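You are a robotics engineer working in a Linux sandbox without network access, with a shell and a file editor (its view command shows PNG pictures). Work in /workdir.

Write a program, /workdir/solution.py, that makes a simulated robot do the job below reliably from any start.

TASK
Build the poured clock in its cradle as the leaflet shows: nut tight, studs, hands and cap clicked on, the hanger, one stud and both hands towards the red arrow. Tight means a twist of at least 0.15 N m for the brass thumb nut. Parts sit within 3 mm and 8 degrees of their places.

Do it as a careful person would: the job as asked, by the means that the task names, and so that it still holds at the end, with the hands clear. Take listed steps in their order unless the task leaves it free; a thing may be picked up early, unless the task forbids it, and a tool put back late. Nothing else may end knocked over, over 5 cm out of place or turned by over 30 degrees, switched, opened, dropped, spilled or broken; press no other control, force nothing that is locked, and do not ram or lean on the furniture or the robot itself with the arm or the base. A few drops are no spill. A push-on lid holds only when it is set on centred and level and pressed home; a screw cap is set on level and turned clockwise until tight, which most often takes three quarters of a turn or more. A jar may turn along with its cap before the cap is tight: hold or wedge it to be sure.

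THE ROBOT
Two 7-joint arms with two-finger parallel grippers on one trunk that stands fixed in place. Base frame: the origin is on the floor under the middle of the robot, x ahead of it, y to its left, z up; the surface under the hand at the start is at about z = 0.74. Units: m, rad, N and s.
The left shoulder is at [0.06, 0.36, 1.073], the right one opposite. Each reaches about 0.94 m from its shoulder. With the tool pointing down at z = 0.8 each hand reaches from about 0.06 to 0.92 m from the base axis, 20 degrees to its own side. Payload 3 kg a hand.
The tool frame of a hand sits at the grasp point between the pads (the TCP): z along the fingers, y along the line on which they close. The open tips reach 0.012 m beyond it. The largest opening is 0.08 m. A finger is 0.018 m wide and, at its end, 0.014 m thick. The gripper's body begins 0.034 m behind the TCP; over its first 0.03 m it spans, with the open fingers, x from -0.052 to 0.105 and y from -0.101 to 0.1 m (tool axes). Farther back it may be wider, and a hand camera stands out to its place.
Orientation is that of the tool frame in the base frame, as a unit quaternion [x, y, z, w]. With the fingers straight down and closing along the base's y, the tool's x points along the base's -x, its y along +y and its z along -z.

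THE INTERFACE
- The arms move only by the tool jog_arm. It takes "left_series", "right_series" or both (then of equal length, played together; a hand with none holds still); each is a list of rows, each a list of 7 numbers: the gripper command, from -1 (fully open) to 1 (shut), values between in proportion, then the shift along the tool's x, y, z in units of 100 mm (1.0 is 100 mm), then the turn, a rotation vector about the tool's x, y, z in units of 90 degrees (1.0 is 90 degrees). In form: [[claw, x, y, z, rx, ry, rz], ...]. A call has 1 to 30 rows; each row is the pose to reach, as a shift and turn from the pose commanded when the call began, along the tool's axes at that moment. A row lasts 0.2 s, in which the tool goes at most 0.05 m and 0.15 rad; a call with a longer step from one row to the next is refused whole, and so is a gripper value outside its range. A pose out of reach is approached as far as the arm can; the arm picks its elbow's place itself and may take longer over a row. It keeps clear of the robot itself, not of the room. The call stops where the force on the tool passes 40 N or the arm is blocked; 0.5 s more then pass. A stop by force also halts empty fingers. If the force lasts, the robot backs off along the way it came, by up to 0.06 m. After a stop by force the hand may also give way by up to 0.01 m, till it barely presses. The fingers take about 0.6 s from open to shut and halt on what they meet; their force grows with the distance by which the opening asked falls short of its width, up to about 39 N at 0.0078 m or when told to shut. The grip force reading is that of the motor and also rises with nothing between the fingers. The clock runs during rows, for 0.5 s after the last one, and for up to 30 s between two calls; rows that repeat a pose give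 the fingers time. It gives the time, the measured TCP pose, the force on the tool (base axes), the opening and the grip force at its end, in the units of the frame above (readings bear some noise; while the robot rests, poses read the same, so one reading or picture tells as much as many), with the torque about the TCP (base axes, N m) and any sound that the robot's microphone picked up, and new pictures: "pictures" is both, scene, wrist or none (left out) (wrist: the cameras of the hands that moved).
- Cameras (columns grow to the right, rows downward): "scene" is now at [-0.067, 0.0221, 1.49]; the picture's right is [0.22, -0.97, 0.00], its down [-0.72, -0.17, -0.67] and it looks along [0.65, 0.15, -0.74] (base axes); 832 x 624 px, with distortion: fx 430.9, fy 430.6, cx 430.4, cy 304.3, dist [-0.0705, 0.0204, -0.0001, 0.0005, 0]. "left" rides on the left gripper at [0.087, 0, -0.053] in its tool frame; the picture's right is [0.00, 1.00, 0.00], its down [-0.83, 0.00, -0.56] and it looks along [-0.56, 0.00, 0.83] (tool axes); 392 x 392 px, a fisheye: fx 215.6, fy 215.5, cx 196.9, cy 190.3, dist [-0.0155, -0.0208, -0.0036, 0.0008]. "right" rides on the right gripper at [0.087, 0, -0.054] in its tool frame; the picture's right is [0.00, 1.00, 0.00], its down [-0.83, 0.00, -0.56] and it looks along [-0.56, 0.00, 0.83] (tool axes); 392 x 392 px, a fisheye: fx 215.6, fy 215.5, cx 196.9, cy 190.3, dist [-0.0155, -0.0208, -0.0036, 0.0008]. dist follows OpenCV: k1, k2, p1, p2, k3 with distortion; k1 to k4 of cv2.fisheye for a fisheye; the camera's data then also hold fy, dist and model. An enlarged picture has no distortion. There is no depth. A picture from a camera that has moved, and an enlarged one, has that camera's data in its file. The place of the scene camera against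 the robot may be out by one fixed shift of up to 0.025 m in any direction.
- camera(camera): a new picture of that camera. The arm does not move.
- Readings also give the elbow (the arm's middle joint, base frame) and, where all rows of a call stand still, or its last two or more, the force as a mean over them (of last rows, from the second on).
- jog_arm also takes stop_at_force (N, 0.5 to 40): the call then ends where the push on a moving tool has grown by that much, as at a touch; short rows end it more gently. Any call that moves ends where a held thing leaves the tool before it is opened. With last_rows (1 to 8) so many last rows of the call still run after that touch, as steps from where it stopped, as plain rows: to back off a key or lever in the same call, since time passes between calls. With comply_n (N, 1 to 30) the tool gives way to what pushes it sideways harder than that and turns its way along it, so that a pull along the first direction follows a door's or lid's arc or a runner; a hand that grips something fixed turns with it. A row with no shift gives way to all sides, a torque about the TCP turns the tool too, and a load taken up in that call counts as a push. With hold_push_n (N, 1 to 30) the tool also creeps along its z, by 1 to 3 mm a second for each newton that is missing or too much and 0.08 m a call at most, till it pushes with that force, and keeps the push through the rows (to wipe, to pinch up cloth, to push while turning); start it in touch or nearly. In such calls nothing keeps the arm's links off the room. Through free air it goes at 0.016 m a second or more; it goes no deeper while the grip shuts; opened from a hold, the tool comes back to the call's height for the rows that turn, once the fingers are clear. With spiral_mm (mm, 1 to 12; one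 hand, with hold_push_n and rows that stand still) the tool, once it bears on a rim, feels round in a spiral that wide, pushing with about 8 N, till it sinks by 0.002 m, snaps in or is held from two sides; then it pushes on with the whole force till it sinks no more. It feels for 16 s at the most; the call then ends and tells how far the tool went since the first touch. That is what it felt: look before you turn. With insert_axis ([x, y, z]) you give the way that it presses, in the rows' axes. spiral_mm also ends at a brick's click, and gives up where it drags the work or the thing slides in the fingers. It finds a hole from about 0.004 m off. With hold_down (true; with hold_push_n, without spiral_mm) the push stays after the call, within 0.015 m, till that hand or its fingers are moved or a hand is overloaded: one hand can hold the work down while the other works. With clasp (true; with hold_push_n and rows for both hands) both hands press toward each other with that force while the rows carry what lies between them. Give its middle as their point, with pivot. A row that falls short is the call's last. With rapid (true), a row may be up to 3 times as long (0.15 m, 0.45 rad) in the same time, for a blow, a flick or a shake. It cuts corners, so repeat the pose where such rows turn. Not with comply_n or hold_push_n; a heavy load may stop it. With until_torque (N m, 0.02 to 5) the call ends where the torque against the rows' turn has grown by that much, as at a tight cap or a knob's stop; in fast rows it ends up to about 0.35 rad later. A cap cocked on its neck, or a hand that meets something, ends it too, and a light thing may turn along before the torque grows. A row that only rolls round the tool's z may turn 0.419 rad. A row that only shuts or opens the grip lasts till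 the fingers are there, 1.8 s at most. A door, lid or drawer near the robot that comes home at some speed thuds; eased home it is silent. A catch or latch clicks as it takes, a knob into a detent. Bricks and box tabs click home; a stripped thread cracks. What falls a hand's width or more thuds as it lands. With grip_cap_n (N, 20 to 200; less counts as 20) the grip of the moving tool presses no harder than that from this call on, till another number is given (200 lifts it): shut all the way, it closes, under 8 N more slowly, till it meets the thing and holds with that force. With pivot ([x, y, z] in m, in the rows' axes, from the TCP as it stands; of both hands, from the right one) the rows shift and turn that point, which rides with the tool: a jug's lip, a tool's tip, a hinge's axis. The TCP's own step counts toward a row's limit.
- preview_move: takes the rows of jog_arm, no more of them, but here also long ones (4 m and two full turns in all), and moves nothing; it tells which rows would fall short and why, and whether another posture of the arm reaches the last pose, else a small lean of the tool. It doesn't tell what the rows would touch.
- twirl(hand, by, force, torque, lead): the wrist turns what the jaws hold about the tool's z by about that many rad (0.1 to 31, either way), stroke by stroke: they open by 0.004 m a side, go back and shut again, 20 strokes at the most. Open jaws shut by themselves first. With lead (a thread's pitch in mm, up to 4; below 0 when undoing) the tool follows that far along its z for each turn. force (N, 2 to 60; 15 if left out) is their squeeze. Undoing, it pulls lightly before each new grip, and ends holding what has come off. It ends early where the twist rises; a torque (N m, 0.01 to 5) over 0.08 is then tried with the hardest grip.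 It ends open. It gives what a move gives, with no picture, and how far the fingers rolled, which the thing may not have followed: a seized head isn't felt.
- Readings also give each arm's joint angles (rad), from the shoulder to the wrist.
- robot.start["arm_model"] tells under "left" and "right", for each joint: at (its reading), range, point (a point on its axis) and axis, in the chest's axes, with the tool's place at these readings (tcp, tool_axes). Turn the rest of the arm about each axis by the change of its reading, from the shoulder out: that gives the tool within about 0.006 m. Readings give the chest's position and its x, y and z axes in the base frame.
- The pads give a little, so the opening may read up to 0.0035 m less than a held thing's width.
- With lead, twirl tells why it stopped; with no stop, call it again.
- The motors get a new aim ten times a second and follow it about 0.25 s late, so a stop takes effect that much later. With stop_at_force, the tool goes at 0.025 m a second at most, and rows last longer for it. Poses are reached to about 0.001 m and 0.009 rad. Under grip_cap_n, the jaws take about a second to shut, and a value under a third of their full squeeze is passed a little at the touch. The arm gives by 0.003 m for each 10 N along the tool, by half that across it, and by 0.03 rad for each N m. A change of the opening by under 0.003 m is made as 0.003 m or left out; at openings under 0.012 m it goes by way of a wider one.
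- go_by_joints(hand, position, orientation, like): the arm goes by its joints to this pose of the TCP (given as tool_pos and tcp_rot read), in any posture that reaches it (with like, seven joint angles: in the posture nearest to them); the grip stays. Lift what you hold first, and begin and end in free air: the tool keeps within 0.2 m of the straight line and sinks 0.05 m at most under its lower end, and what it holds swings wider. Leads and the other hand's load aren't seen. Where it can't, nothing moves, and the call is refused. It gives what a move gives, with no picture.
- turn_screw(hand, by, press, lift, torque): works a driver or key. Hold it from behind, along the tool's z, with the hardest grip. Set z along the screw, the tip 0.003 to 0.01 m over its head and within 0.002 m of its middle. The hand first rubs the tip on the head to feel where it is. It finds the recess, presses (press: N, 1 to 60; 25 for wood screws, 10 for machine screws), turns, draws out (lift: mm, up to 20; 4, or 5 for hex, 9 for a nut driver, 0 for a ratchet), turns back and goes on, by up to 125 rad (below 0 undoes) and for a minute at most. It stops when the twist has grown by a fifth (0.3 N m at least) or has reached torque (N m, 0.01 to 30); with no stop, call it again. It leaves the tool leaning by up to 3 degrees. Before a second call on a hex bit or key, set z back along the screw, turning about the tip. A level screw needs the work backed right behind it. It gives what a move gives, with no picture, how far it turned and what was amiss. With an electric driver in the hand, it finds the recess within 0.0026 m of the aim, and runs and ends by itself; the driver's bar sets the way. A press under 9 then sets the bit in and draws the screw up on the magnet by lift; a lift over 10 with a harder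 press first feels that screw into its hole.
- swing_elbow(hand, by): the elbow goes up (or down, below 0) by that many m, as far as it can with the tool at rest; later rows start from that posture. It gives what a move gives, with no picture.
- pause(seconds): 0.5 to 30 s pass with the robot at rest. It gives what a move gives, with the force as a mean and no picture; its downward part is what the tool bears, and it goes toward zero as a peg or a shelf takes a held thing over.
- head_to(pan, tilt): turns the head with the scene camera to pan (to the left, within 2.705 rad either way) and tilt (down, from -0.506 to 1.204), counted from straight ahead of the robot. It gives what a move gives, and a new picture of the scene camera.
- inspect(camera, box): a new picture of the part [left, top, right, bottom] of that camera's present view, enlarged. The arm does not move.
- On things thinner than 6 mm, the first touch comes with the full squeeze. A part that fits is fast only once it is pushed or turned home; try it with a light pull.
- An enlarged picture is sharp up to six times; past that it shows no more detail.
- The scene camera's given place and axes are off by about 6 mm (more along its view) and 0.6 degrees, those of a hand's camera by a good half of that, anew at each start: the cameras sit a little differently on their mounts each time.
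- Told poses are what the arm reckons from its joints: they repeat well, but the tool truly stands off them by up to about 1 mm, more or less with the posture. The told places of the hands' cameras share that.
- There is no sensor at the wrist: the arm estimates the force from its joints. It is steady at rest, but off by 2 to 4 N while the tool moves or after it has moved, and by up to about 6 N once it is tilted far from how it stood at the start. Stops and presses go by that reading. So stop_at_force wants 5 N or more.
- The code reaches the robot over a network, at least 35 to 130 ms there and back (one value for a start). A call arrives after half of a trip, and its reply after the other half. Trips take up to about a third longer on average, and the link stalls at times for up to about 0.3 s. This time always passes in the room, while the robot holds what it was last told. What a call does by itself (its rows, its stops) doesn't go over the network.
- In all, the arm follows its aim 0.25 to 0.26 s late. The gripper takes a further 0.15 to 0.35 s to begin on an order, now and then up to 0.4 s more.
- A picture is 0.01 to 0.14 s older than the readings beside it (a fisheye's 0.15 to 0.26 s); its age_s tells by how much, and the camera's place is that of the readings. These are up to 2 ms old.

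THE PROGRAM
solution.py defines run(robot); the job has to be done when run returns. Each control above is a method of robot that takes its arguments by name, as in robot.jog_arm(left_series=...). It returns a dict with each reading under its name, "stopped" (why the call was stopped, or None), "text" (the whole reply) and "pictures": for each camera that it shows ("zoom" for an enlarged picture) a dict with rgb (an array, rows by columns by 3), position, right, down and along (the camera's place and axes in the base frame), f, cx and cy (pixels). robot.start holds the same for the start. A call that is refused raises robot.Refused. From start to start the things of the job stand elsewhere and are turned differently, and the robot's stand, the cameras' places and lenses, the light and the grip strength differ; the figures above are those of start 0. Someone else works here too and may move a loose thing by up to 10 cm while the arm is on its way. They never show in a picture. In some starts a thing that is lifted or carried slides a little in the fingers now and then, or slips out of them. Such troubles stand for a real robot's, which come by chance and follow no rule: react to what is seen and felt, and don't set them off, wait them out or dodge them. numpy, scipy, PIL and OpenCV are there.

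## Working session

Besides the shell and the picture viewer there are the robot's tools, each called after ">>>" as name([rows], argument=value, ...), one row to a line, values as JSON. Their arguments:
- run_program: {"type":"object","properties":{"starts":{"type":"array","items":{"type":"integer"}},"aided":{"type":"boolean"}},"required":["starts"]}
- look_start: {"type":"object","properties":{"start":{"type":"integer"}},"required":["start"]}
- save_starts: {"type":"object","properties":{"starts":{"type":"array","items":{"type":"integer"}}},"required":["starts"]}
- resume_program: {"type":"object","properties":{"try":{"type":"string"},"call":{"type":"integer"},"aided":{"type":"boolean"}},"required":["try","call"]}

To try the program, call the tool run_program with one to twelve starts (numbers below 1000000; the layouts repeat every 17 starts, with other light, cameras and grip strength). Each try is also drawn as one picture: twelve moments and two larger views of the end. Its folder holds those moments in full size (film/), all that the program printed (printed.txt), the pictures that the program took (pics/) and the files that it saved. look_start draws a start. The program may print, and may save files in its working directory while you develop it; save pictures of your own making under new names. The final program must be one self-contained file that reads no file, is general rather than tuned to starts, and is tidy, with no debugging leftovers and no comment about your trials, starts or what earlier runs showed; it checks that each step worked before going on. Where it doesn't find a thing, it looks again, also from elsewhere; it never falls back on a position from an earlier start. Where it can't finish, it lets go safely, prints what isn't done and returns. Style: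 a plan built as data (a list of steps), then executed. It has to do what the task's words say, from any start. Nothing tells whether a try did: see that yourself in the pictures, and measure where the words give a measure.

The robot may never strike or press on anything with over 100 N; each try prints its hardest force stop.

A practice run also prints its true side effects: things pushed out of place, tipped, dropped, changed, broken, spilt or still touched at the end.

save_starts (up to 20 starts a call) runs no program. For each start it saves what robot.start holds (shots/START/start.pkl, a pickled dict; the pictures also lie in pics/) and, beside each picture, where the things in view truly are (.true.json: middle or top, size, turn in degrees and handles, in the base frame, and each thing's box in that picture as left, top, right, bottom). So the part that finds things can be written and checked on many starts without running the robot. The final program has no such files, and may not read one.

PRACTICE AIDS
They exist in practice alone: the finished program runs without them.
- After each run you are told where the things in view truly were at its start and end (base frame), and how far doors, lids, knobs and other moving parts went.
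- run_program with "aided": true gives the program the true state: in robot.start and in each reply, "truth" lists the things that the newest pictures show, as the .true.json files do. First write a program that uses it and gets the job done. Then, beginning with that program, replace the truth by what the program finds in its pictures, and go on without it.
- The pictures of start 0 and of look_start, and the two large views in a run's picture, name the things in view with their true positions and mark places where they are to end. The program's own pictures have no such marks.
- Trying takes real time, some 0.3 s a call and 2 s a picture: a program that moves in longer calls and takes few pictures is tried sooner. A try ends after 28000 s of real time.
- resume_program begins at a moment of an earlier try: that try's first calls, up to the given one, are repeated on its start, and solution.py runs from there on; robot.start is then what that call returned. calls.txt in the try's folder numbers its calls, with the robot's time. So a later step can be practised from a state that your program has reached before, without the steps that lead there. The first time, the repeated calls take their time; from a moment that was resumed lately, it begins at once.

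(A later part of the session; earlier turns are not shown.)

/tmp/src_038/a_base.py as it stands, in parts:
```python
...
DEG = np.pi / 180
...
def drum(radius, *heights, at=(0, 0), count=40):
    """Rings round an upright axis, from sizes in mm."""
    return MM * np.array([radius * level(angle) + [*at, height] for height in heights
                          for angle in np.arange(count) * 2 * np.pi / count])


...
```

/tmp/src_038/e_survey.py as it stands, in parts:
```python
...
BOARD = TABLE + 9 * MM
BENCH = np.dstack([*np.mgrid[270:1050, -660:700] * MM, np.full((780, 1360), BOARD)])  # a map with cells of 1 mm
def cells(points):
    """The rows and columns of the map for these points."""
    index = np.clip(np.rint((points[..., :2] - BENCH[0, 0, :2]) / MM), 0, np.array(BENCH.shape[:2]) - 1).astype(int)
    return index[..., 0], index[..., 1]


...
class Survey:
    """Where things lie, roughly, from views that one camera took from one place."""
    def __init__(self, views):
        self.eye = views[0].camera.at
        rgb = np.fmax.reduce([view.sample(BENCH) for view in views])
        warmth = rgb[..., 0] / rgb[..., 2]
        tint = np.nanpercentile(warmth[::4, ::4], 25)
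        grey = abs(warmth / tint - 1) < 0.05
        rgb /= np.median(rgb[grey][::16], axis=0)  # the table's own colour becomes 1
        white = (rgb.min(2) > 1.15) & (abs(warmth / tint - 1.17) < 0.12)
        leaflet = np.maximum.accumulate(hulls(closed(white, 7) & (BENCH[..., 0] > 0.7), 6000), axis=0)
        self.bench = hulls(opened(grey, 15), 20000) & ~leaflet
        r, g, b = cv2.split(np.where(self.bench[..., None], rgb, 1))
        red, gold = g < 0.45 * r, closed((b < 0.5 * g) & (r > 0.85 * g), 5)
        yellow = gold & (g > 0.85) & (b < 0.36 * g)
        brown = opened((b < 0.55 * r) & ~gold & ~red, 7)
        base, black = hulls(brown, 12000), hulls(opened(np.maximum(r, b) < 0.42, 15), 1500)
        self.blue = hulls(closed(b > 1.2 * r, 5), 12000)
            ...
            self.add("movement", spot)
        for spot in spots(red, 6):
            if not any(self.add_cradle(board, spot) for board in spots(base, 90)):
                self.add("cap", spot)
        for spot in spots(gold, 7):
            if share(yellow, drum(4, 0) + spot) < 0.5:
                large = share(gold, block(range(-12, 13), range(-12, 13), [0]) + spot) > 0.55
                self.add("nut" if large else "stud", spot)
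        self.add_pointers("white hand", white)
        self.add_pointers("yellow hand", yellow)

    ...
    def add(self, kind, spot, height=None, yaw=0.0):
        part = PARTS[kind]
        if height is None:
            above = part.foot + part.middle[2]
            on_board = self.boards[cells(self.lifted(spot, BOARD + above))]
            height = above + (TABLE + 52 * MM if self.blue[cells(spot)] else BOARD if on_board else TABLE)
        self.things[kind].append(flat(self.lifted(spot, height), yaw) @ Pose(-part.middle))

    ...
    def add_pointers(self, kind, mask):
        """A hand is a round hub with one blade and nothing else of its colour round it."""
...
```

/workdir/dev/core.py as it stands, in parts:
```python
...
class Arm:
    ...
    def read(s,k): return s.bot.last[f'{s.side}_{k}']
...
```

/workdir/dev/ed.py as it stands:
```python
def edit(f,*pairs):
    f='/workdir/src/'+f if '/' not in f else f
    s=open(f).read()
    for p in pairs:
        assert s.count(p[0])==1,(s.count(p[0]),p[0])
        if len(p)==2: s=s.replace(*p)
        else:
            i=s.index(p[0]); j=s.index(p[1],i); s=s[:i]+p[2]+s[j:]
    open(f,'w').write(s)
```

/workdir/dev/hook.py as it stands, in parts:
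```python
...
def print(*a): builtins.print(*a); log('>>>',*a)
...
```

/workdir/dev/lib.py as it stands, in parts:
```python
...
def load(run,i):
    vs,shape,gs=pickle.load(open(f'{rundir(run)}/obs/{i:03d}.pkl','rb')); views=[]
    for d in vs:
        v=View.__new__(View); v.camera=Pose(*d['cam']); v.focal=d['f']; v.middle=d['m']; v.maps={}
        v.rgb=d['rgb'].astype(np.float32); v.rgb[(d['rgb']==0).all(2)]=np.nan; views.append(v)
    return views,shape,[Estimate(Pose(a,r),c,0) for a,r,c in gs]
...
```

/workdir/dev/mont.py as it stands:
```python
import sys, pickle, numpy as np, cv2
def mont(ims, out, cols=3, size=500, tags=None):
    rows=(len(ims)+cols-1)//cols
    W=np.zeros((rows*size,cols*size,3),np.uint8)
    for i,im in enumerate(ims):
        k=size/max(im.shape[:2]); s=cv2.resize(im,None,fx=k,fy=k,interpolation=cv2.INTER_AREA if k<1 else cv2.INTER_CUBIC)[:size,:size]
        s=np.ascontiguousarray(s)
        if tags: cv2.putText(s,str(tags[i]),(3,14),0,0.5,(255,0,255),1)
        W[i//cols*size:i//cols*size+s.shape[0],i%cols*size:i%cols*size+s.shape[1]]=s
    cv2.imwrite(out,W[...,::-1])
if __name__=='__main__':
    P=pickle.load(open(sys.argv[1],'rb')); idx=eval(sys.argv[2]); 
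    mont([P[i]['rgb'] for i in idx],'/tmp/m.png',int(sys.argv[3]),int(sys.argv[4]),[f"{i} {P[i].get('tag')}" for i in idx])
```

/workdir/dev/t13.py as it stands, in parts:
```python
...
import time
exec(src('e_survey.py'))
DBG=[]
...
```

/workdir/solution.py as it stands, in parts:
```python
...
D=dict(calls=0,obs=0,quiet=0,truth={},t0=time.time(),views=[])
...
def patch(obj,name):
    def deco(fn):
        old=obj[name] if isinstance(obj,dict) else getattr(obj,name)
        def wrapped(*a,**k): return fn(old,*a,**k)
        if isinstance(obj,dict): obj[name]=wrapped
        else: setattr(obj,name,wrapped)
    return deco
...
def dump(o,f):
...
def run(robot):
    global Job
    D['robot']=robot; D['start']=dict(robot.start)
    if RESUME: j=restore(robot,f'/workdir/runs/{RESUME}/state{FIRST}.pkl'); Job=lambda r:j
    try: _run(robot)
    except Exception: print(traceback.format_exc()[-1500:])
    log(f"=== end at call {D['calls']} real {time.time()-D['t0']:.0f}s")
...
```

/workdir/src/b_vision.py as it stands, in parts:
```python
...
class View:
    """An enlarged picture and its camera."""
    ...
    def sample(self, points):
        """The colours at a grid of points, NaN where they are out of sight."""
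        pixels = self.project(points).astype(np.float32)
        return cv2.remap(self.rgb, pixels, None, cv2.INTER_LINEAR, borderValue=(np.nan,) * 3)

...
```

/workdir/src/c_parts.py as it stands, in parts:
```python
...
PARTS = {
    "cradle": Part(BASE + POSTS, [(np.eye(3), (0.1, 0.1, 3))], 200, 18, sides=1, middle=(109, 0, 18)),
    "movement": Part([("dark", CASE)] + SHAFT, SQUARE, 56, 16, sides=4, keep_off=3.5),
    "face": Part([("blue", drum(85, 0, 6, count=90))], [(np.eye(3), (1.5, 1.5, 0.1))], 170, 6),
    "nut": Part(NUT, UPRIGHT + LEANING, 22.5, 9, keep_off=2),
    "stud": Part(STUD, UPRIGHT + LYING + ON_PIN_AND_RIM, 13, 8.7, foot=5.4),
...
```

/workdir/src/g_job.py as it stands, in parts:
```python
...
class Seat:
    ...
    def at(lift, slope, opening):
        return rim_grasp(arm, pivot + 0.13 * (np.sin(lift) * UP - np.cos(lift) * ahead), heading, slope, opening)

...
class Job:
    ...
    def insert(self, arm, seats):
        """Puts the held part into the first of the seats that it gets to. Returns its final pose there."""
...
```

>>> run_program(starts=[8,5], aided=true)

```text
start 8: the program ran to its end; ended at 1630 s after 726 calls; force stops 0; side effects: none; picture: runs/039_start8/film.png
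truly, at the start (base frame, m): clock cradle middle [0.756, 0.108, 0.763], turned -14.0 degrees; black clock movement middle [0.503, 0.332, 0.768], turned 131.0 degrees; poured clock face middle [0.745, 0.414, 0.782], turned -96.0 degrees; brass thumb nut middle [0.592, -0.136, 0.753], turned -121.0 degrees; brass hour stud middle [0.701, -0.089, 0.756], turned -61.0 degrees; brass hour stud middle [0.863, -0.103, 0.756], turned -124.0 degrees; brass hour stud middle [0.781, -0.284, 0.756], turned 47.0 degrees; short yellow hand middle [0.681, -0.124, 0.759], turned -89.0 degrees; long white hand middle [0.691, -0.184, 0.759], turned -89.0 degrees; red centre cap middle [0.752, -0.148, 0.753], turned 152.0 degrees; clock hand board middle [0.72, -0.189, 0.749], turned -89.0 degrees; clock face board middle [0.695, 0.42, 0.759], turned -96.0 degrees
truly, at the end (base frame, m): clock cradle middle [0.756, 0.108, 0.763], turned -14.0 degrees; black clock movement middle [0.756, 0.102, 0.794], turned -14.0 degrees; poured clock face middle [0.754, 0.093, 0.789], turned -104.0 degrees; brass thumb nut middle [0.754, 0.093, 0.796], turned -109.0 degrees; brass hour stud middle [0.823, 0.076, 0.794], turned -15.0 degrees; brass hour stud middle [0.737, 0.024, 0.794], turned -89.0 degrees; brass hour stud middle [0.771, 0.162, 0.794], turned 64.0 degrees; brass hour stud middle [0.685, 0.11, 0.794], turned 143.0 degrees; short yellow hand middle [0.758, 0.111, 0.805], turned -15.0 degrees; long white hand middle [0.48, 0.019, 0.742], turned -46.0 degrees; red centre cap middle [0.751, -0.148, 0.753], turned 152.0 degrees
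fourth stud clicked in: the stud does not go into its place
fourth stud clicked in: go_by_joints was refused: it found no way there; nothing moved
white hand clicked on, to the arrow: the white hand has shifted in the fingers
white hand clicked on, to the arrow: the white hand has shifted in the fingers
white hand clicked on, to the arrow: the white hand is not where it was seen
white hand clicked on, to the arrow: no white hand is to be found
white hand clicked on, to the arrow: there is no way to take the white hand
Not done: white hand clicked on, to the arrow; cap clicked on

start 5: the program ran to its end; ended at 1057 s after 463 calls; force stops 0; side effects: none; picture: runs/039_start5/film.png
truly, at the start (base frame, m): clock cradle middle [0.747, 0.002, 0.763], turned 0.0 degrees; black clock movement middle [0.568, 0.279, 0.772], turned -101.0 degrees; poured clock face middle [0.774, 0.276, 0.782], turned -89.0 degrees; brass thumb nut middle [0.564, -0.25, 0.749], turned 13.0 degrees; brass hour stud middle [0.8, -0.332, 0.756], turned -164.0 degrees; brass hour stud middle [0.782, -0.253, 0.756], turned 176.0 degrees; brass hour stud middle [0.666, -0.212, 0.756], turned -35.0 degrees; brass hour stud middle [0.791, -0.406, 0.756], turned -45.0 degrees; short yellow hand middle [0.686, -0.243, 0.759], turned -92.0 degrees; long white hand middle [0.693, -0.303, 0.759], turned -92.0 degrees; clock hand board middle [0.721, -0.309, 0.749], turned -92.0 degrees; clock face board middle [0.724, 0.274, 0.759], turned -89.0 degrees; clock leaflet middle [0.997, 0.01, 0.873], turned -90.0 degrees
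truly, at the end (base frame, m): clock cradle middle [0.747, 0.003, 0.763], turned 0.0 degrees; black clock movement middle [0.746, -0.003, 0.794], turned 0.0 degrees; poured clock face middle [0.746, -0.011, 0.789], turned -90.0 degrees; brass thumb nut middle [0.746, -0.012, 0.796], turned -36.0 degrees; brass hour stud middle [0.746, 0.06, 0.794], turned -127.0 degrees; brass hour stud middle [0.746, -0.082, 0.794], turned 81.0 degrees; brass hour stud middle [0.817, -0.011, 0.794], turned -78.0 degrees; brass hour stud middle [0.675, -0.012, 0.794], turned -14.0 degrees; short yellow hand middle [0.746, 0.006, 0.805], turned 2.0 degrees; long white hand middle [0.746, 0.015, 0.811], turned 0.0 degrees; red centre cap middle [0.746, -0.012, 0.818], turned -145.0 degrees
second stud clicked in: the stud is not where it was seen
The clock is built.
```

```bash
cd /workdir; W=150 X="insert<seat\|press<" dev/lg 039_start8 7 7 | sed 's/ || .*//' | cut -c1-140 | head -90
```

```text
=== step 7 at call 334 real 821s: fourth stud clicked in
 survey cra:[755 93] fac:[760 95] stu:[744 94],[891 -133] yel:[666 -124] cap:[751 -148]
 obs77 ident s0.75 [896.1 -134,741.3] y0.0 t0.1 d[5.1 -1.2 -4.1]
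 obs79 ident s0.89 [895.9 -134.1 749.6] y0.0 t179.9 d[0.2 0,0.4]
 route 0.2s none
 route 6.9s right cost 6.53 mid [-4,0,11] pick [454.7 -5.3 755.5] hd 45 ln -20 rl 0 place [674.2 114.2 805.7] hd 153 ln 70 rl 0
 route 1.1s right cost 7.89 mid [0,0,13] pick [891.1 -136.9 756.1] hd 30 ln -25 rl 0 place [467,7,756.9] hd 45 ln 50 rl 0
 obs81 sight<pick s0.85 [896,-133.8 749.3] y0.0 t179.8 d[0.1 0.3 0.3]
 obs82 sight<pick s0.67 [896.5 -134.2 749.2] y0.0 t179.7 d[0.5 0.4 0.1]
351 813s lower<pick r [891.9 -137,764.6] hd 30 ln -25 rl 0 F[-1,0,1] w22.5 
352 815s lower<pick r [891.5 -137,756.8] hd 30 ln -25 rl 0 F[0,1,0] w22.5 
 obs83 load<put_down s0.78 [-1.8 0.1 9.9] y0.0 t23.2 d[0,0.1 0.5]
357 824s lower<put_down r [467.3 7.5 764.5] hd 45 ln 51 rl 0 F[0,-1,4] w11.2 
358 826s lower<put_down r [468.2 8.4 756.6] hd 45 ln 52 rl 0 F[-1,-1,4] w11.2 
363 839s park<park r [340.2 -499.5 1009.7] hd -15 ln 0 rl 0 F[-1,-1,2] w21.3 J[0.2 0.7 0.2 2.9 0.2 1,0.1] e1.37
 survey cra:[755 93] fac:[759 95] stu:[744 94],[461 2] yel:[665 -124] cap:[750 -147]
 obs84 ident s0.81 [466.5 4.5 747.1] y-144.2 t89.9 d[5,2.5 1.7]
 route 4.0s right cost 6.55 mid [-4,0,11] pick [458,-3.8 755.4] hd 45 ln -20 rl 0 place [674.2 114.2 805.7] hd 153 ln 70 rl 0
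 obs86 sight<pick s0.80 [466.3 3.6 746,] y79.9 t90.0 d[0.2 0.9 -1.1]
 obs87 sight<pick s0.80 [466,3.1 746.7] y51.6 t90.1 d[0.2 0.5 0.7]
380 882s lower<pick r [457.6 -4.8 763.5] hd 44 ln -20 rl 0 F[-2,0,1] w23.2 
381 884s lower<pick r [457.4 -5.5 755.7] hd 44 ln -20 rl 0 F[-1,0,0] w23.2 
 obs88 load<sight s0.82 [-8.5 0.1 14.9] y180.0 t121.9 d[0.1 0.1 2.4]
 obs89 sight<insert s0.82 [682.8 109.5 793.3] y167.7 t0.0 d[0.7 0.6 0.8]
388 899s lower<insert r [676,113.5 811.7] hd 153 ln 58 rl 0 F[-3,3,-1] w11.2 TOUCH
391 903s lower<insert r [676.4 113.1 811.6] hd 152 ln 58 rl 0 F[-3,2,-1] w11.4 TOUCH
394 906s lower<insert r [674.5 113.8 811.9] hd 153 ln 58 rl 0 F[-2,2,-2] w11.4 TOUCH
397 909s lower<insert r [676.6 114.7 811.6] hd 152 ln 58 rl 0 F[-4,2,-2] w11.4 TOUCH
400 913s lower<insert r [674.7 112.9 811.9] hd 153 ln 58 rl 0 F[-4,3,-1] w11.4 TOUCH
403 916s lower<insert r [677.4 113.7 811.3] hd 152 ln 58 rl 0 F[-3,2,-2] w11.4 TOUCH
406 920s lower<insert r [676.2 112.4 811.6] hd 153 ln 58 rl 0 F[-3,1,-2] w11.4 TOUCH
409 923s lower<insert r [675,114.4 812.1] hd 153 ln 58 rl 0 F[-2,2,-2] w11.4 TOUCH
412 926s lower<insert r [674.3 112.8 811.9] hd 153 ln 58 rl 0 F[-1,1,0] w11.4 TOUCH
415 929s lower<insert r [677.6 112.5 811.2] hd 152 ln 58 rl 0 F[-2,2,-1] w11.4 TOUCH
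418 932s lower<insert r [673.6 114.7 811.9] hd 153 ln 58 rl 0 F[-3,1,-2] w11.4 TOUCH
421 936s lower<insert r [677.4 113.6 811.5] hd 153 ln 58 rl 0 F[-3,2,-2] w11.4 TOUCH
424 939s lower<insert r [677.5 111.3 811.9] hd 153 ln 58 rl 0 F[-2,1,-1] w11.4 TOUCH
427 943s lower<insert r [674.3 114.9 811.9] hd 153 ln 58 rl 0 F[-2,2,-1] w11.4 TOUCH
430 946s lower<insert r [673.1 113.3 811.9] hd 153 ln 58 rl 0 F[-2,1,-2] w11.4 TOUCH
433 950s lower<insert r [676.4 115.4 812,] hd 153 ln 58 rl 0 F[-3,1,-2] w11.4 TOUCH
436 953s lower<insert r [674.7 111.5 811.9] hd 153 ln 58 rl 0 F[-4,3,-2] w11.4 TOUCH
439 957s lower<insert r [677.4 115.3 811.7] hd 153 ln 58 rl 0 F[-3,2,-1] w11.4 TOUCH
442 960s lower<insert r [675.9 110.7 811.8] hd 153 ln 58 rl 0 F[-4,1,-1] w11.4 TOUCH
>>> fourth stud clicked in: the stud does not go into its place
>>> fourth stud clicked in: go_by_joints was refused: it found no way there; nothing moved
451 984s lower<set_aside r [452.7 -7.6 773.4] hd 45 ln -32 rl 0 F[-2,-2,1] w11.4 
452 987s lower<set_aside r [453,-7.5 755.2] hd 45 ln -32 rl 0 F[-2,-1,4] w11.4 
457 1005s park<park r [339.8 -500.3 1010.6] hd -15 ln 0 rl 0 F[-2,0,1] w21.5 J[0.2 0.7 0.2 2.9 0.2 1,0.1] e1.37
 survey cra:[754 93] fac:[759 96] stu:[744 94],[461 0] yel:[665 -123] cap:[750 -147]
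 obs90 ident s0.18 [683.2 103.4 794.9] y-29.2 t90.0 d[1,-6.7 1.1]
 survey cra:[754 93] fac:[759 96] stu:[744 94],[461 0] yel:[665 -123] cap:[750 -147]
 obs92 ident s0.84 [465.9 1.8 746.6] y-131.7 t89.6 d[4.4 1.8 1.2]
 route 2.9s right cost 6.52 mid [-4,0,11] pick [457.3 -6.4 755.5] hd 44 ln -20 rl 0 place [674.2 114.2 805.7] hd 153 ln 70 rl 0
 obs94 sight<pick s0.74 [466.4 2.1 745.6] y-129.5 t89.8 d[0.5 0.3 -1,]
 obs95 sight<pick s0.74 [466.4 1.2 746.3] y-123.4 t89.9 d[0,0.9 0.7]
481 1055s lower<pick r [457.7 -6.6 763.1] hd 44 ln -20 rl 0 F[-3,-1,2] w22.5 
482 1057s lower<pick r [457.9 -6.9 755.1] hd 44 ln -20 rl 0 F[-2,-2,1] w22.5 
 obs96 load<sight s0.81 [-8,0.1 13.8] y180.0 t121.6 d[0.1 0.1 1.6]
 obs97 sight<insert s0.81 [683.6 110.1 793.5] y167.7 t0.0 d[1.5 0.1 0.9]
489 1072s lower<insert r [677.3 113.5 810.9] hd 152 ln 59 rl 0 F[-3,2,-2] w11.4 TOUCH
492 1075s lower<insert r [677.6 113.3 810.8] hd 152 ln 59 rl 0 F[-4,2,-3] w11.4 TOUCH
495 1078s lower<insert r [676,114.5 811,] hd 153 ln 58 rl 0 F[-3,1,-2] w11.4 TOUCH
498 1082s lower<insert r [677.8 115,811,] hd 153 ln 59 rl 0 F[-2,1,-1] w11.4 TOUCH
501 1085s lower<insert r [677,113,811] hd 153 ln 58 rl 0 F[-3,2,-2] w11.4 TOUCH
504 1089s lower<insert r [678.4 114.5 810.6] hd 152 ln 59 rl 0 F[-3,1,-1] w11.4 TOUCH
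507 1092s lower<insert r [677.5 112.5 811.1] hd 153 ln 58 rl 0 F[-2,3,-1] w11.4 TOUCH
510 1095s lower<insert r [676.5 115.8 811,] hd 152 ln 59 rl 0 F[-2,0,-2] w11.4 TOUCH
513 1099s lower<insert r [675.2 114,811.2] hd 153 ln 58 rl 0 F[-2,1,-2] w11.4 TOUCH
516 1102s lower<insert r [678.7 113.2 810.6] hd 152 ln 59 rl 0 F[-4,2,-2] w11.4 TOUCH
519 1106s lower<insert r [675.3 115,811.1] hd 153 ln 58 rl 0 F[-3,2,-1] w11.4 TOUCH
522 1109s lower<insert r [679.7 113.4 807.1] hd 153 ln 59 rl 0 F[-3,2,1] w11.4 
527 1124s park<park r [339.8 -499.6 1010.2] hd -15 ln 0 rl 0 F[-3,0,1] w21.5 J[0.2 0.7 0.2 2.9 0.2 1,0.1] e1.37
 obs98 glance<click_on s0.75 [685.5 111.7 793.3] y167.7 t0.1 d[1.9 1.5 0.1]
532 1134s lower<press l [731.4 101.5 816.4] hd -102 ln 0 rl -3 F[0,0,1] w80.0 
533 1136s lower<press l [732.6 101.2 812.3] hd -102 ln 0 rl -3 F[1,-1,1] w80.0 TOUCH
=== step 8 at call 539 real 1184s: yellow hand clicked on, to the arrow
```

```bash
cd /workdir; W=200 X="insert<seat\|press<" dev/lg 039_start8 9 9 | cut -c1-185 | head -90
```

```text
=== step 9 at call 583 real 1274s: white hand clicked on, to the arrow
 survey cra:[754 92] fac:[759 95] cap:[749 -147]
 obs108 ident s0.95 [663.2 -184.2 757.4] y0.5 t0.5 d[-7,-3.2 0.4] || white[691, -184, 759]y1t0 cap[751, -148, 753]y-118t0
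 route 0.1s right cost 1.65 mid [4,0,11] pick [663.3 -184.2 771.1] hd 1 ln -19 rl 0 place [751.8 94.8 824.8] hd 76 ln -20 rl 0
 obs110 sight<pick s0.86 [663.7 -185.7 757.4] y0.5 t2.1 d[0.5 -1.5 0,] || white[691, -184, 759]y1t0 cap[751, -148, 753]y-118t0
 obs111 sight<pick s0.81 [663.7 -183.9 756.6] y0.6 t2.5 d[0.1 1.7 0.8] || white[691, -184, 759]y1t0 cap[751, -148, 753]y-118t0
607 1294s lower<pick r [663.5 -183.8 778.1] hd 1 ln -19 rl 0 F[-1,0,0] w25.6 
608 1296s lower<pick r [663.6 -183.8 770.5] hd 1 ln -19 rl 0 F[-1,1,1] w25.6 
 obs112 load<sight s0.31 [4.7 0.8 16.3] y175.7 t163.4 d[0.3 0.8 3.2]
 obs113 load<sight s0.39 [6.6 0.1 17.5] y171.2 t148.4 d[2.1 0.1 4.3]
>>> white hand clicked on, to the arrow: the white hand has shifted in the fingers
616 1315s park<park r [340.1 -499.6 1010.1] hd -15 ln 0 rl 0 F[-2,0,3] w14.5 J[0.2 0.7 0.2 2.9 0.2 1,0.1] e1.37
 survey cra:[754 92] fac:[759 95] cap:[749 -147]
 obs114 load<sight s0.20 [4.8 0.2 16.3] y179.9 t164.7 d[0.3 0.2 3.1]
 obs115 load<sight s0.40 [6.8 0,17.4] y171.3 t148.4 d[2.3 0,4.2]
>>> white hand clicked on, to the arrow: the white hand has shifted in the fingers
624 1335s lower<set_aside r [460.3 0.9 754.3] hd 45 ln -20 rl 0 F[-3,1,1] w14.5 stopped in row 15 (right hand): the force on the tool change 
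629 1348s park<park r [340.2 -499.9 1010,] hd -15 ln 0 rl 0 F[-3,-1,3] w24.6 J[0.2 0.7 0.2 2.9 0.2 1,0.1] e1.37
 survey cra:[754 93] fac:[759 95] cap:[749 -147]
 obs116 ident s0.07 [559.3 488.6 748.1] y-5.3 t1.0 d[-10.4 -4.1 -8.9] || stud[771, 162, 794]y154t0 stud[685, 110, 794]y-127t0
>>> white hand clicked on, to the arrow: the white hand is not where it was seen
 survey cra:[754 92] fac:[759 95] cap:[749 -147]
>>> white hand clicked on, to the arrow: no white hand is to be found
 survey cra:[754 92] fac:[759 95] cap:[749 -147]
 obs118 ident s0.79 [460.4 1,740.3] y44.4 t1.1 d[-3.3 -6.8 -7.7] || white[480, 19, 742]y44t0 stud[685, 110, 794]y-127t0
 route 0.3s none
 route 1.3s none
 route 0.0s none
 route 1.3s none
>>> white hand clicked on, to the arrow: there is no way to take the white hand
>>> Not done: white hand clicked on, to the arrow; cap clicked on
=== end at call 726 real 1569s
```

```bash
cd /workdir; dev/ob 039_start8 "[83,88,89,96,97,98,111,112,113,114,115,119]" 4 400; ls runs/039_start8/obs/survey* | tail -8; grep -n "go_by\|park<" runs/039_start8/log.txt | tail -12 | cut -c1-220
```

```text
runs/039_start8/obs/survey0459.jpg
runs/039_start8/obs/survey0468.jpg
runs/039_start8/obs/survey0543.jpg
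runs/039_start8/obs/survey0587.jpg
runs/039_start8/obs/survey0618.jpg
runs/039_start8/obs/survey0631.jpg
runs/039_start8/obs/survey0668.jpg
runs/039_start8/obs/survey0698.jpg
250:250 614s park<park l [ 339.6  500.3 1010.1] hd 15 ln 0 rl 0 F[-1.  0.  2.] w80.0   J[-0.2 -0.7 -0.2  2.9 -0.2  1.  -0. ] e1.36
371:363 839s park<park r [ 340.2 -499.5 1009.7] hd -15 ln -0 rl 0 F[-1. -1.  2.] w21.3   J[-0.2 -0.7 -0.2  2.9 -0.2  1.  -0.1] e1.37
456:>>> fourth stud clicked in: go_by_joints was refused: it found no way there; nothing moved
466:457 1005s park<park r [ 339.8 -500.3 1010.6] hd -15 ln 0 rl 0 F[-2.  0.  1.] w21.5   J[-0.2 -0.7 -0.2  2.9 -0.2  1.  -0.1] e1.37
534:527 1124s park<park r [ 339.8 -499.6 1010.2] hd -15 ln 0 rl 0 F[-3. -0.  1.] w21.5   J[-0.2 -0.7 -0.2  2.9 -0.2  1.  -0.1] e1.37
624:616 1315s park<park r [ 340.1 -499.6 1010.1] hd -15 ln -0 rl -0 F[-2.  0.  3.] w14.5   J[-0.2 -0.7 -0.2  2.9 -0.2  1.  -0.1] e1.37
638:629 1348s park<park r [ 340.2 -499.9 1010. ] hd -15 ln 0 rl 0 F[-3. -1.  3.] w24.6   J[-0.2 -0.7 -0.2  2.9 -0.2  1.  -0.1] e1.37
```

View /tmp/m.png

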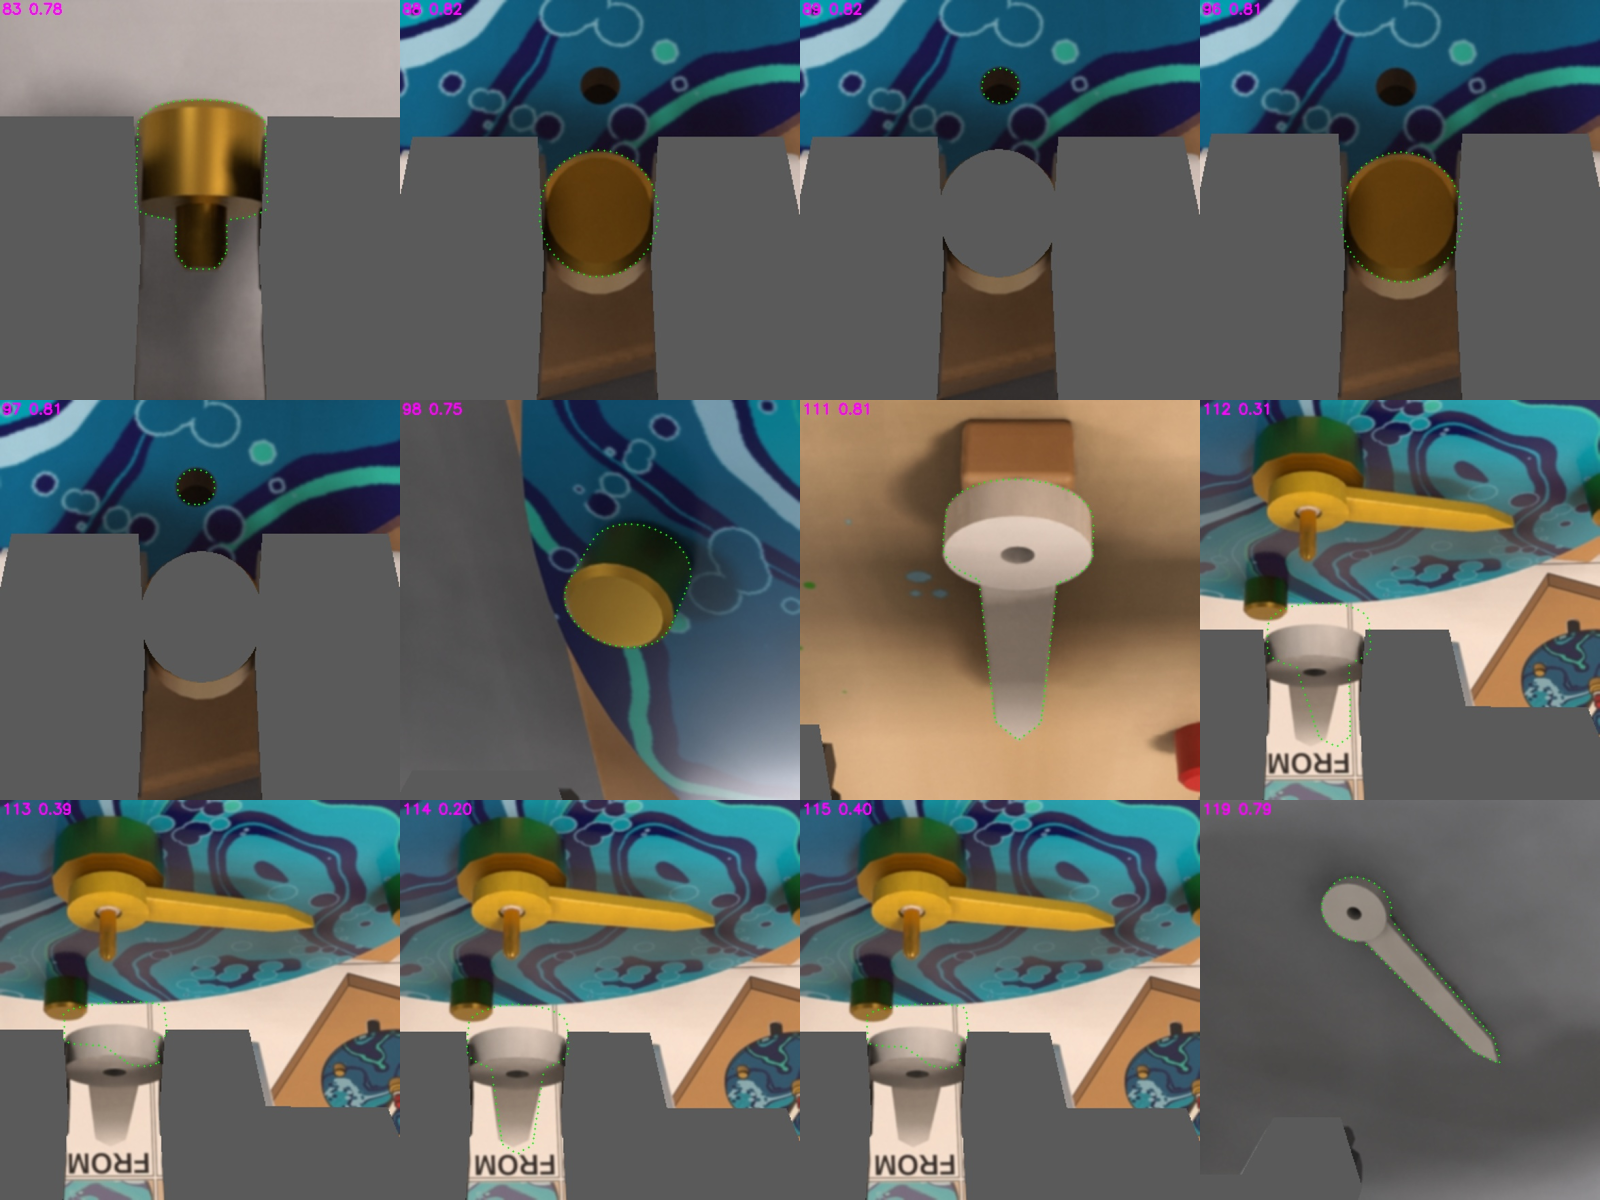

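```bash
cd /workdir; python3 - <<'E'
import cv2,numpy as np
a=cv2.imread('runs/039_start8/obs/survey0587.jpg'); b=cv2.imread('runs/039_start8/obs/survey0668.jpg')
print(a.shape)
cv2.imwrite('/tmp/m.png',np.vstack([a[100:600,300:1300],b[300:780,300:1300]]))
E
grep -c "whi:" runs/03[5-9]*/log.txt; grep -c "survey " runs/03[5-9]*/log.txt; ls runs/039_start8/pics | head -12; ls runs/039_start8/pics | wc -l
```

```text
(780, 1360, 3)
runs/035_start1/log.txt:14
runs/035_start2/log.txt:10
runs/037_start1/log.txt:3
runs/038_start0/log.txt:13
runs/038_start2/log.txt:16
runs/038_start3/log.txt:16
runs/038_start8/log.txt:0
runs/039_start5/log.txt:13
runs/039_start8/log.txt:0
runs/035_start1/log.txt:14
runs/035_start2/log.txt:10
runs/037_start1/log.txt:3
runs/038_start0/log.txt:13
runs/038_start2/log.txt:16
runs/038_start3/log.txt:16
runs/038_start8/log.txt:7
runs/039_start5/log.txt:13
runs/039_start8/log.txt:18
000_left.json
000_left.png
000_right.json
000_right.png
000_scene.json
000_scene.png
003_zoom.json
003_zoom.png
006_zoom.json
006_zoom.png
007_scene.json
007_scene.png
330
```

View /tmp/m.png

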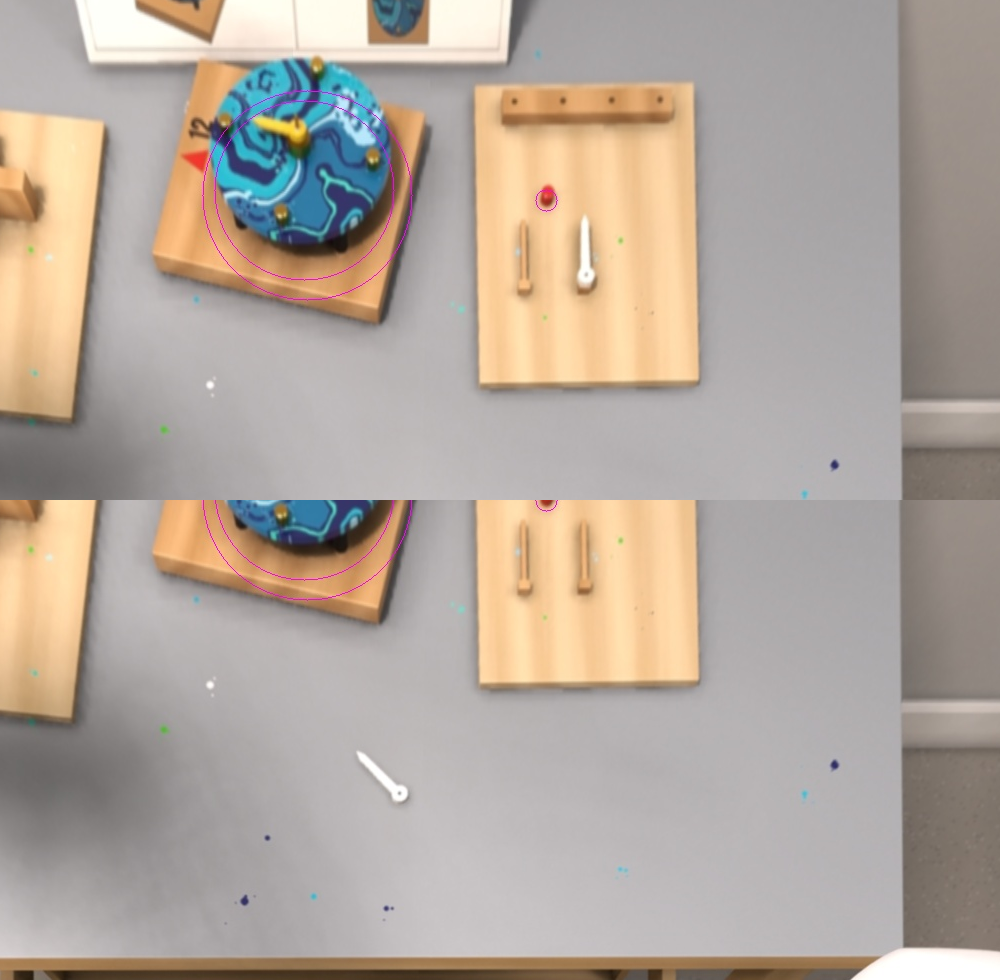

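```bash
cd /workdir; ls runs/039_start5 runs/026_start26 runs/026_start26/pics; cat runs/039_start5/pics/008_zoom.json | head -c 600; ls dev; cat > /tmp/extra.py <<'E'
@patch(Job,'measure_clock')
def _(old,self,*a):
    pickle.dump(dict(views=[dict(rgb=np.nan_to_num(v.rgb).round().clip(0,255).astype(np.uint8),cam=(v.camera.at,v.camera.rot),f=v.focal,m=v.middle) for v in self.head.views],truth=sum(D['truth'].values(),[])),open('survey.pkl','wb'))
    raise SystemError('done')
E
EXTRA=/tmp/extra.py dev/mk 0 1; sed -i 's/except Exception: print(traceback.format_exc()\[-1500:\])/except SystemError: pass\n    except Exception: print(traceback.format_exc()[-1500:])/' solution.py
```

```text
runs/026_start26:
calls.txt
film
film.png
log.txt
pics
pics.pkl
printed.txt
solution.py
start.pkl

runs/026_start26/pics:
000_left.json
000_left.png
000_right.json
000_right.png
000_scene.json
000_scene.png
003_zoom.json
003_zoom.png
006_zoom.json
006_zoom.png
010_zoom.json
010_zoom.png
013_zoom.json
013_zoom.png
015_scene.json
015_scene.png
016_zoom.json
016_zoom.png
017_zoom.json
017_zoom.png
021_zoom.json
021_zoom.png
023_zoom.json
023_zoom.png
026_zoom.json
026_zoom.png
028_zoom.json
028_zoom.png
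030_zoom.json
030_zoom.png
033_zoom.json
033_zoom.png
038_zoom.json
038_zoom.png
040_zoom.json
040_zoom.png
043_zoom.json
043_zoom.png
045_zoom.json
045_zoom.png
047_zoom.json
047_zoom.png
049_zoom.json
049_zoom.png
052_zoom.json
052_zoom.png
054_zoom.json
054_zoom.png
056_zoom.json
056_zoom.png
059_zoom.json
059_zoom.png
061_zoom.json
061_zoom.png
063_zoom.json
063_zoom.png
066_zoom.json
066_zoom.png
068_zoom.json
068_zoom.png
070_zoom.json
070_zoom.png
073_zoom.json
073_zoom.png

runs/039_start5:
calls.txt
film
film.png
log.txt
obs
pics
printed.txt
solution.py
state0.pkl
state1.pkl
state10.pkl
state2.pkl
state3.pkl
state4.pkl
state5.pkl
state6.pkl
state7.pkl
state8.pkl
state9.pkl
cal.py
core.py
data.py
e1.py
e10.py
e11.py
e12.py
e13.py
e2.py
e3.py
e4.py
e5.py
e6.py
e7.py
e8.py
e9.py
ed.py
face_ok.py
hook.py
hook0.py
kin.py
lg
lib.py
lib0.py
mk
mont.py
ob
t1.py
t10.py
t11.py
t12.py
t13.py
t14.py
t15.py
t16.py
t17.py
t18.py
t2.py
t20.py
t21.py
t3.py
t4.py
t5.py
t6.py
t7.py
t8.py
t9.py
vis.pycat: runs/039_start5/pics/008_zoom.json: No such file or directory
```

```bash
cd /workdir; cat > dev/t22.py <<'E'
exec(open('/workdir/dev/lib.py').read())
import json
def surveys(pattern='*'):
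    seen=set()
    for d in sorted(glob.glob('/workdir/runs/'+pattern),reverse=True):
        st=d.split('start')[-1]
        js=sorted(glob.glob(d+'/pics/*_scene.json'))
        if st in seen or len(js)<2: continue
        n=int(os.path.basename(js[1])[:3]); views=[]
        for k in (n+1,n+2):
            f=f'{d}/pics/{k:03d}_zoom'
            if not os.path.exists(f+'.json'): break
            p=json.load(open(f+'.json')); p['rgb']=cv2.imread(f+'.png')[...,::-1]
            if p['position'][2]>1.3: views.append(View(p))
        if len(views)==2 and n<20: seen.add(st); yield d,views
if __name__=='__main__':
  for d,views in surveys(sys.argv[1] if len(sys.argv)>1 else '*'):
    S=Survey(views); rgb=np.fmax.reduce([v.sample(BENCH) for v in views]); w=S.things['white hand']
    print(os.path.basename(d),''.join(str(len(v)) for v in S.things.values()),np.nanmedian(rgb[150:300,500:800].reshape(-1,3),axis=0).round(),[ (p.at[:2].round(3),round(p.yaw/DEG)) for p in w],np.nanmax(rgb[cells(S.eye+(w[0](drum(4,4))-S.eye)*(S.eye[2]-BOARD)/(S.eye[2]-w[0].at[2]-0.004))],axis=0).round() if w else '')
E
python3 dev/t22.py
```

```text
039_start8 11114101 [190. 185. 186.] [] 
039_start5 11114111 [161. 161. 164.] [(array([ 0.66, -0.29]), -2)] [246. 234. 226.]
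038_start3 11114111 [134. 139. 145.] [(array([ 0.61, -0.26]), -8)] [211. 211. 208.]
038_start2 11114111 [152. 156. 163.] [(array([ 0.67, -0.28]), 5)] [228. 224. 221.]
038_start0 11114111 [154. 156. 157.] [(array([ 0.64, -0.12]), 0)] [245. 238. 230.]
035_start1 11114111 [133. 135. 138.] [(array([ 0.61, -0.14]), -1)] [230. 223. 221.]
027_start4 11114111 [157. 162. 167.] [(array([ 0.64, -0.23]), 0)] [244. 242. 237.]
026_start32 11114111 [151. 164. 178.] [(array([ 0.74, -0.35]), 2)] [220. 226. 230.]
026_start29 11114111 [165. 164. 169.] [(array([ 0.7 , -0.28]), 1)] [250. 238. 231.]
026_start27 11114111 [145. 143. 148.] [(array([ 0.65, -0.13]), 0)] [233. 220. 217.]
026_start26 11114111 [167. 171. 179.] [(array([ 0.6 , -0.33]), -1)] [255. 251. 249.]
026_start25 11114111 [148. 149. 153.] [(array([ 0.71, -0.19]), 3)] [233. 224. 218.]
026_start24 11114111 [142. 152. 162.] [(array([ 0.62, -0.23]), -1)] [225. 231. 234.]
026_start23 11114111 [161. 168. 175.] [(array([ 0.62, -0.28]), 1)] [250. 248. 245.]
026_start22 11114111 [165. 168. 170.] [(array([ 0.67, -0.29]), 0)] [243. 236. 226.]
026_start21 11114111 [144. 151. 172.] [(array([ 0.64, -0.24]), 1)] [227. 227. 239.]
026_start20 11114111 [148. 152. 161.] [(array([ 0.63, -0.3 ]), -7)] [219. 216. 215.]
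026_start19 11114111 [153. 158. 175.] [(array([ 0.69, -0.25]), 5)] [241. 237. 244.]
026_start18 11114111 [149. 149. 153.] [(array([ 0.6 , -0.15]), -2)] [238. 233. 234.]
025_start11 11114111 [176. 176. 174.] [(array([ 0.63, -0.23]), 1)] [254. 247. 238.]
```

```bash
cd /workdir; cat > /tmp/e3.py <<'E'
import sys; sys.path.insert(0,'/workdir/dev')
from ed import edit
edit('e_survey.py',
('''        self.add_pointers("white hand", white)
''','''        pale = (b > 1.15 * cv2.morphologyEx(b, cv2.MORPH_OPEN, np.ones((25, 25)))) & (abs(r / b - 1.1) < 0.2)
        self.add_pointers("white hand", pale)
'''))
E
python3 /tmp/e3.py; cat > dev/t23.py <<'E'
exec(open('/workdir/dev/t22.py').read().split("if __name__")[0])
import copy
from multiprocessing import Pool
rng=np.random.default_rng(0)
def job(a):
    d,views=a; base=np.nanmedian(np.fmax.reduce([v.sample(BENCH) for v in views])[150:300,500:800].reshape(-1,3),axis=0); out=[]
    for target in (None,(110,112,116),(185,182,178),(185,192,208),(205,204,206),(165,155,145),(135,150,175)):
        vs=[copy.copy(v) for v in views]
        if target:
            for v in vs: v.rgb=np.minimum(v.rgb*np.float32(np.array(target)/base),257)
        try: S=Survey(vs); s=''.join(str(len(v)) for v in S.things.values())
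        except Exception as e: s='err'
        out.append('   ok   ' if s=='11114111' else s)
    return os.path.basename(d)+' '+' '.join(out)
with Pool(2) as p: print('\n'.join(p.map(job,list(surveys()))))
E
python3 dev/t23.py
```

```text
039_start8 11114141 11114141 11114141 11114131 111410151 11114141 11114141
039_start5 11114151 11114151 11114151 11114151 11155141 11114151 11114151
038_start3    ok       ok       ok       ok    11148141    ok       ok   
038_start2 11114121 11114121 11114121 11114121 11114121 11114121 11114121
038_start0 11114181 11114181 11114191 11114181 111371101 11114181 11114181
035_start1 11114131 11114131 11129161 11129161 011312172 11114131 11114131
027_start4 11114131 11114131 11114151 11114131 11156141 11114131 11114131
026_start32    ok       ok       ok       ok    11114121    ok       ok   
026_start29 11114161 11114161 11114161 11114161 11167141 11114161 11114161
026_start27 11114121 11114121 11114131 11114121 11137161 11114121 11114121
026_start26 11114121 11114121 11114121 11114121 11139141 11114121 11114121
026_start25 11114141 11114141 11114141 11114141 11154171 11114141 11114141
026_start24 11114131 11114131 11114141 11114141 11135131 11114131 11114131
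026_start23 111141101 111141101 111141101 111141101 111181111 111141101 111141101
026_start22 11114141 11114141 11114141 11114141 11126141 11114141 11114141
026_start21 11114121 11114121 11114121 11114121 11118131 11114121 11114121
026_start20 11114121 11114121 11114121 11114121    ok    11114121 11114121
026_start19 11114121 11114121 11114121 11114121 11118141 11114121 11114121
026_start18 11114121 11114121 11114121 11127131 11127131 11114121 11114121
025_start11 11114151 11114151 11114151 11114151 11155171 11114151 11114151<string>:753: RuntimeWarning: overflow encountered in multiply
<string>:753: RuntimeWarning: overflow encountered in multiply
```

```bash
cd /workdir; cat > /tmp/e3.py <<'E'
import sys; sys.path.insert(0,'/workdir/dev')
from ed import edit
edit('e_survey.py',
('''        pale = (b > 1.15 * cv2.morphologyEx(b, cv2.MORPH_OPEN, np.ones((25, 25)))) & (abs(r / b - 1.1) < 0.2)
        self.add_pointers("white hand", pale)
''','''        self.add_pointers("white hand", white)
'''),
('''        rgb /= np.median(rgb[grey]''','''        glaring = (rgb[..., 0] > 250) & (warmth < 1.2)
        rgb /= np.median(rgb[grey]'''),
('''(abs(warmth / tint - 1.17) < 0.12)''','''(glaring | (abs(warmth / tint - 1.17) < 0.12))'''))
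E
python3 /tmp/e3.py; python3 dev/t23.py 2>&1 | grep -v "ok *ok *ok *ok *ok *ok *ok"; cat > /tmp/v3.py <<'E'
exec(open('/workdir/dev/t22.py').read().split("if __name__")[0])
ims=[]
for pat,target in (('035_start1',(185,182,178)),('026_start18',(185,192,208)),('038_start0',(205,204,206)),('026_start23',(205,204,206))):
    d,vs=next(surveys(pat)); base=np.nanmedian(np.fmax.reduce([v.sample(BENCH) for v in vs])[150:300,500:800].reshape(-1,3),axis=0)
    for v in vs: v.rgb=np.minimum(v.rgb*np.float32(np.array(target)/base),257)
    S=Survey(vs); im=np.nan_to_num(np.fmax.reduce([v.sample(BENCH) for v in vs])).clip(0,255).astype(np.uint8)
    for m,c in((S.boards,(255,0,0)),(S.bench,(0,0,255))): cv2.drawContours(im,cv2.findContours(m.astype(np.uint8),0,1)[0],-1,c,2)
    for k,v in S.things.items():
        for p in v: cv2.circle(im,tuple(int(c) for c in cells(p.at))[::-1],int(PARTS[k].width*500)+5,(0,255,0) if k=='stud' else (255,0,255),2)
    ims.append(cv2.resize(im[::-1,::-1],None,fx=0.55,fy=0.55,interpolation=cv2.INTER_AREA))
cv2.imwrite('/tmp/m.png',np.vstack([np.hstack(ims[:2]),np.hstack(ims[2:])])[...,::-1])
E
python3 /tmp/v3.py
```

```text
039_start8    ok    11114101 11114101    ok    11126111 11114101 11114101
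038_start0    ok       ok       ok       ok    11114141    ok       ok   
035_start1    ok       ok       ok    11129101 011312102    ok       ok   
027_start4    ok       ok       ok       ok    11114121    ok       ok   
026_start29    ok       ok       ok       ok    11135111    ok       ok   
026_start27    ok       ok       ok       ok    11114121    ok       ok   
026_start25    ok       ok       ok       ok    11114121    ok       ok   
026_start22    ok       ok       ok       ok    11126111    ok       ok   
026_start18    ok       ok       ok    11127101 11127111    ok       ok   
```

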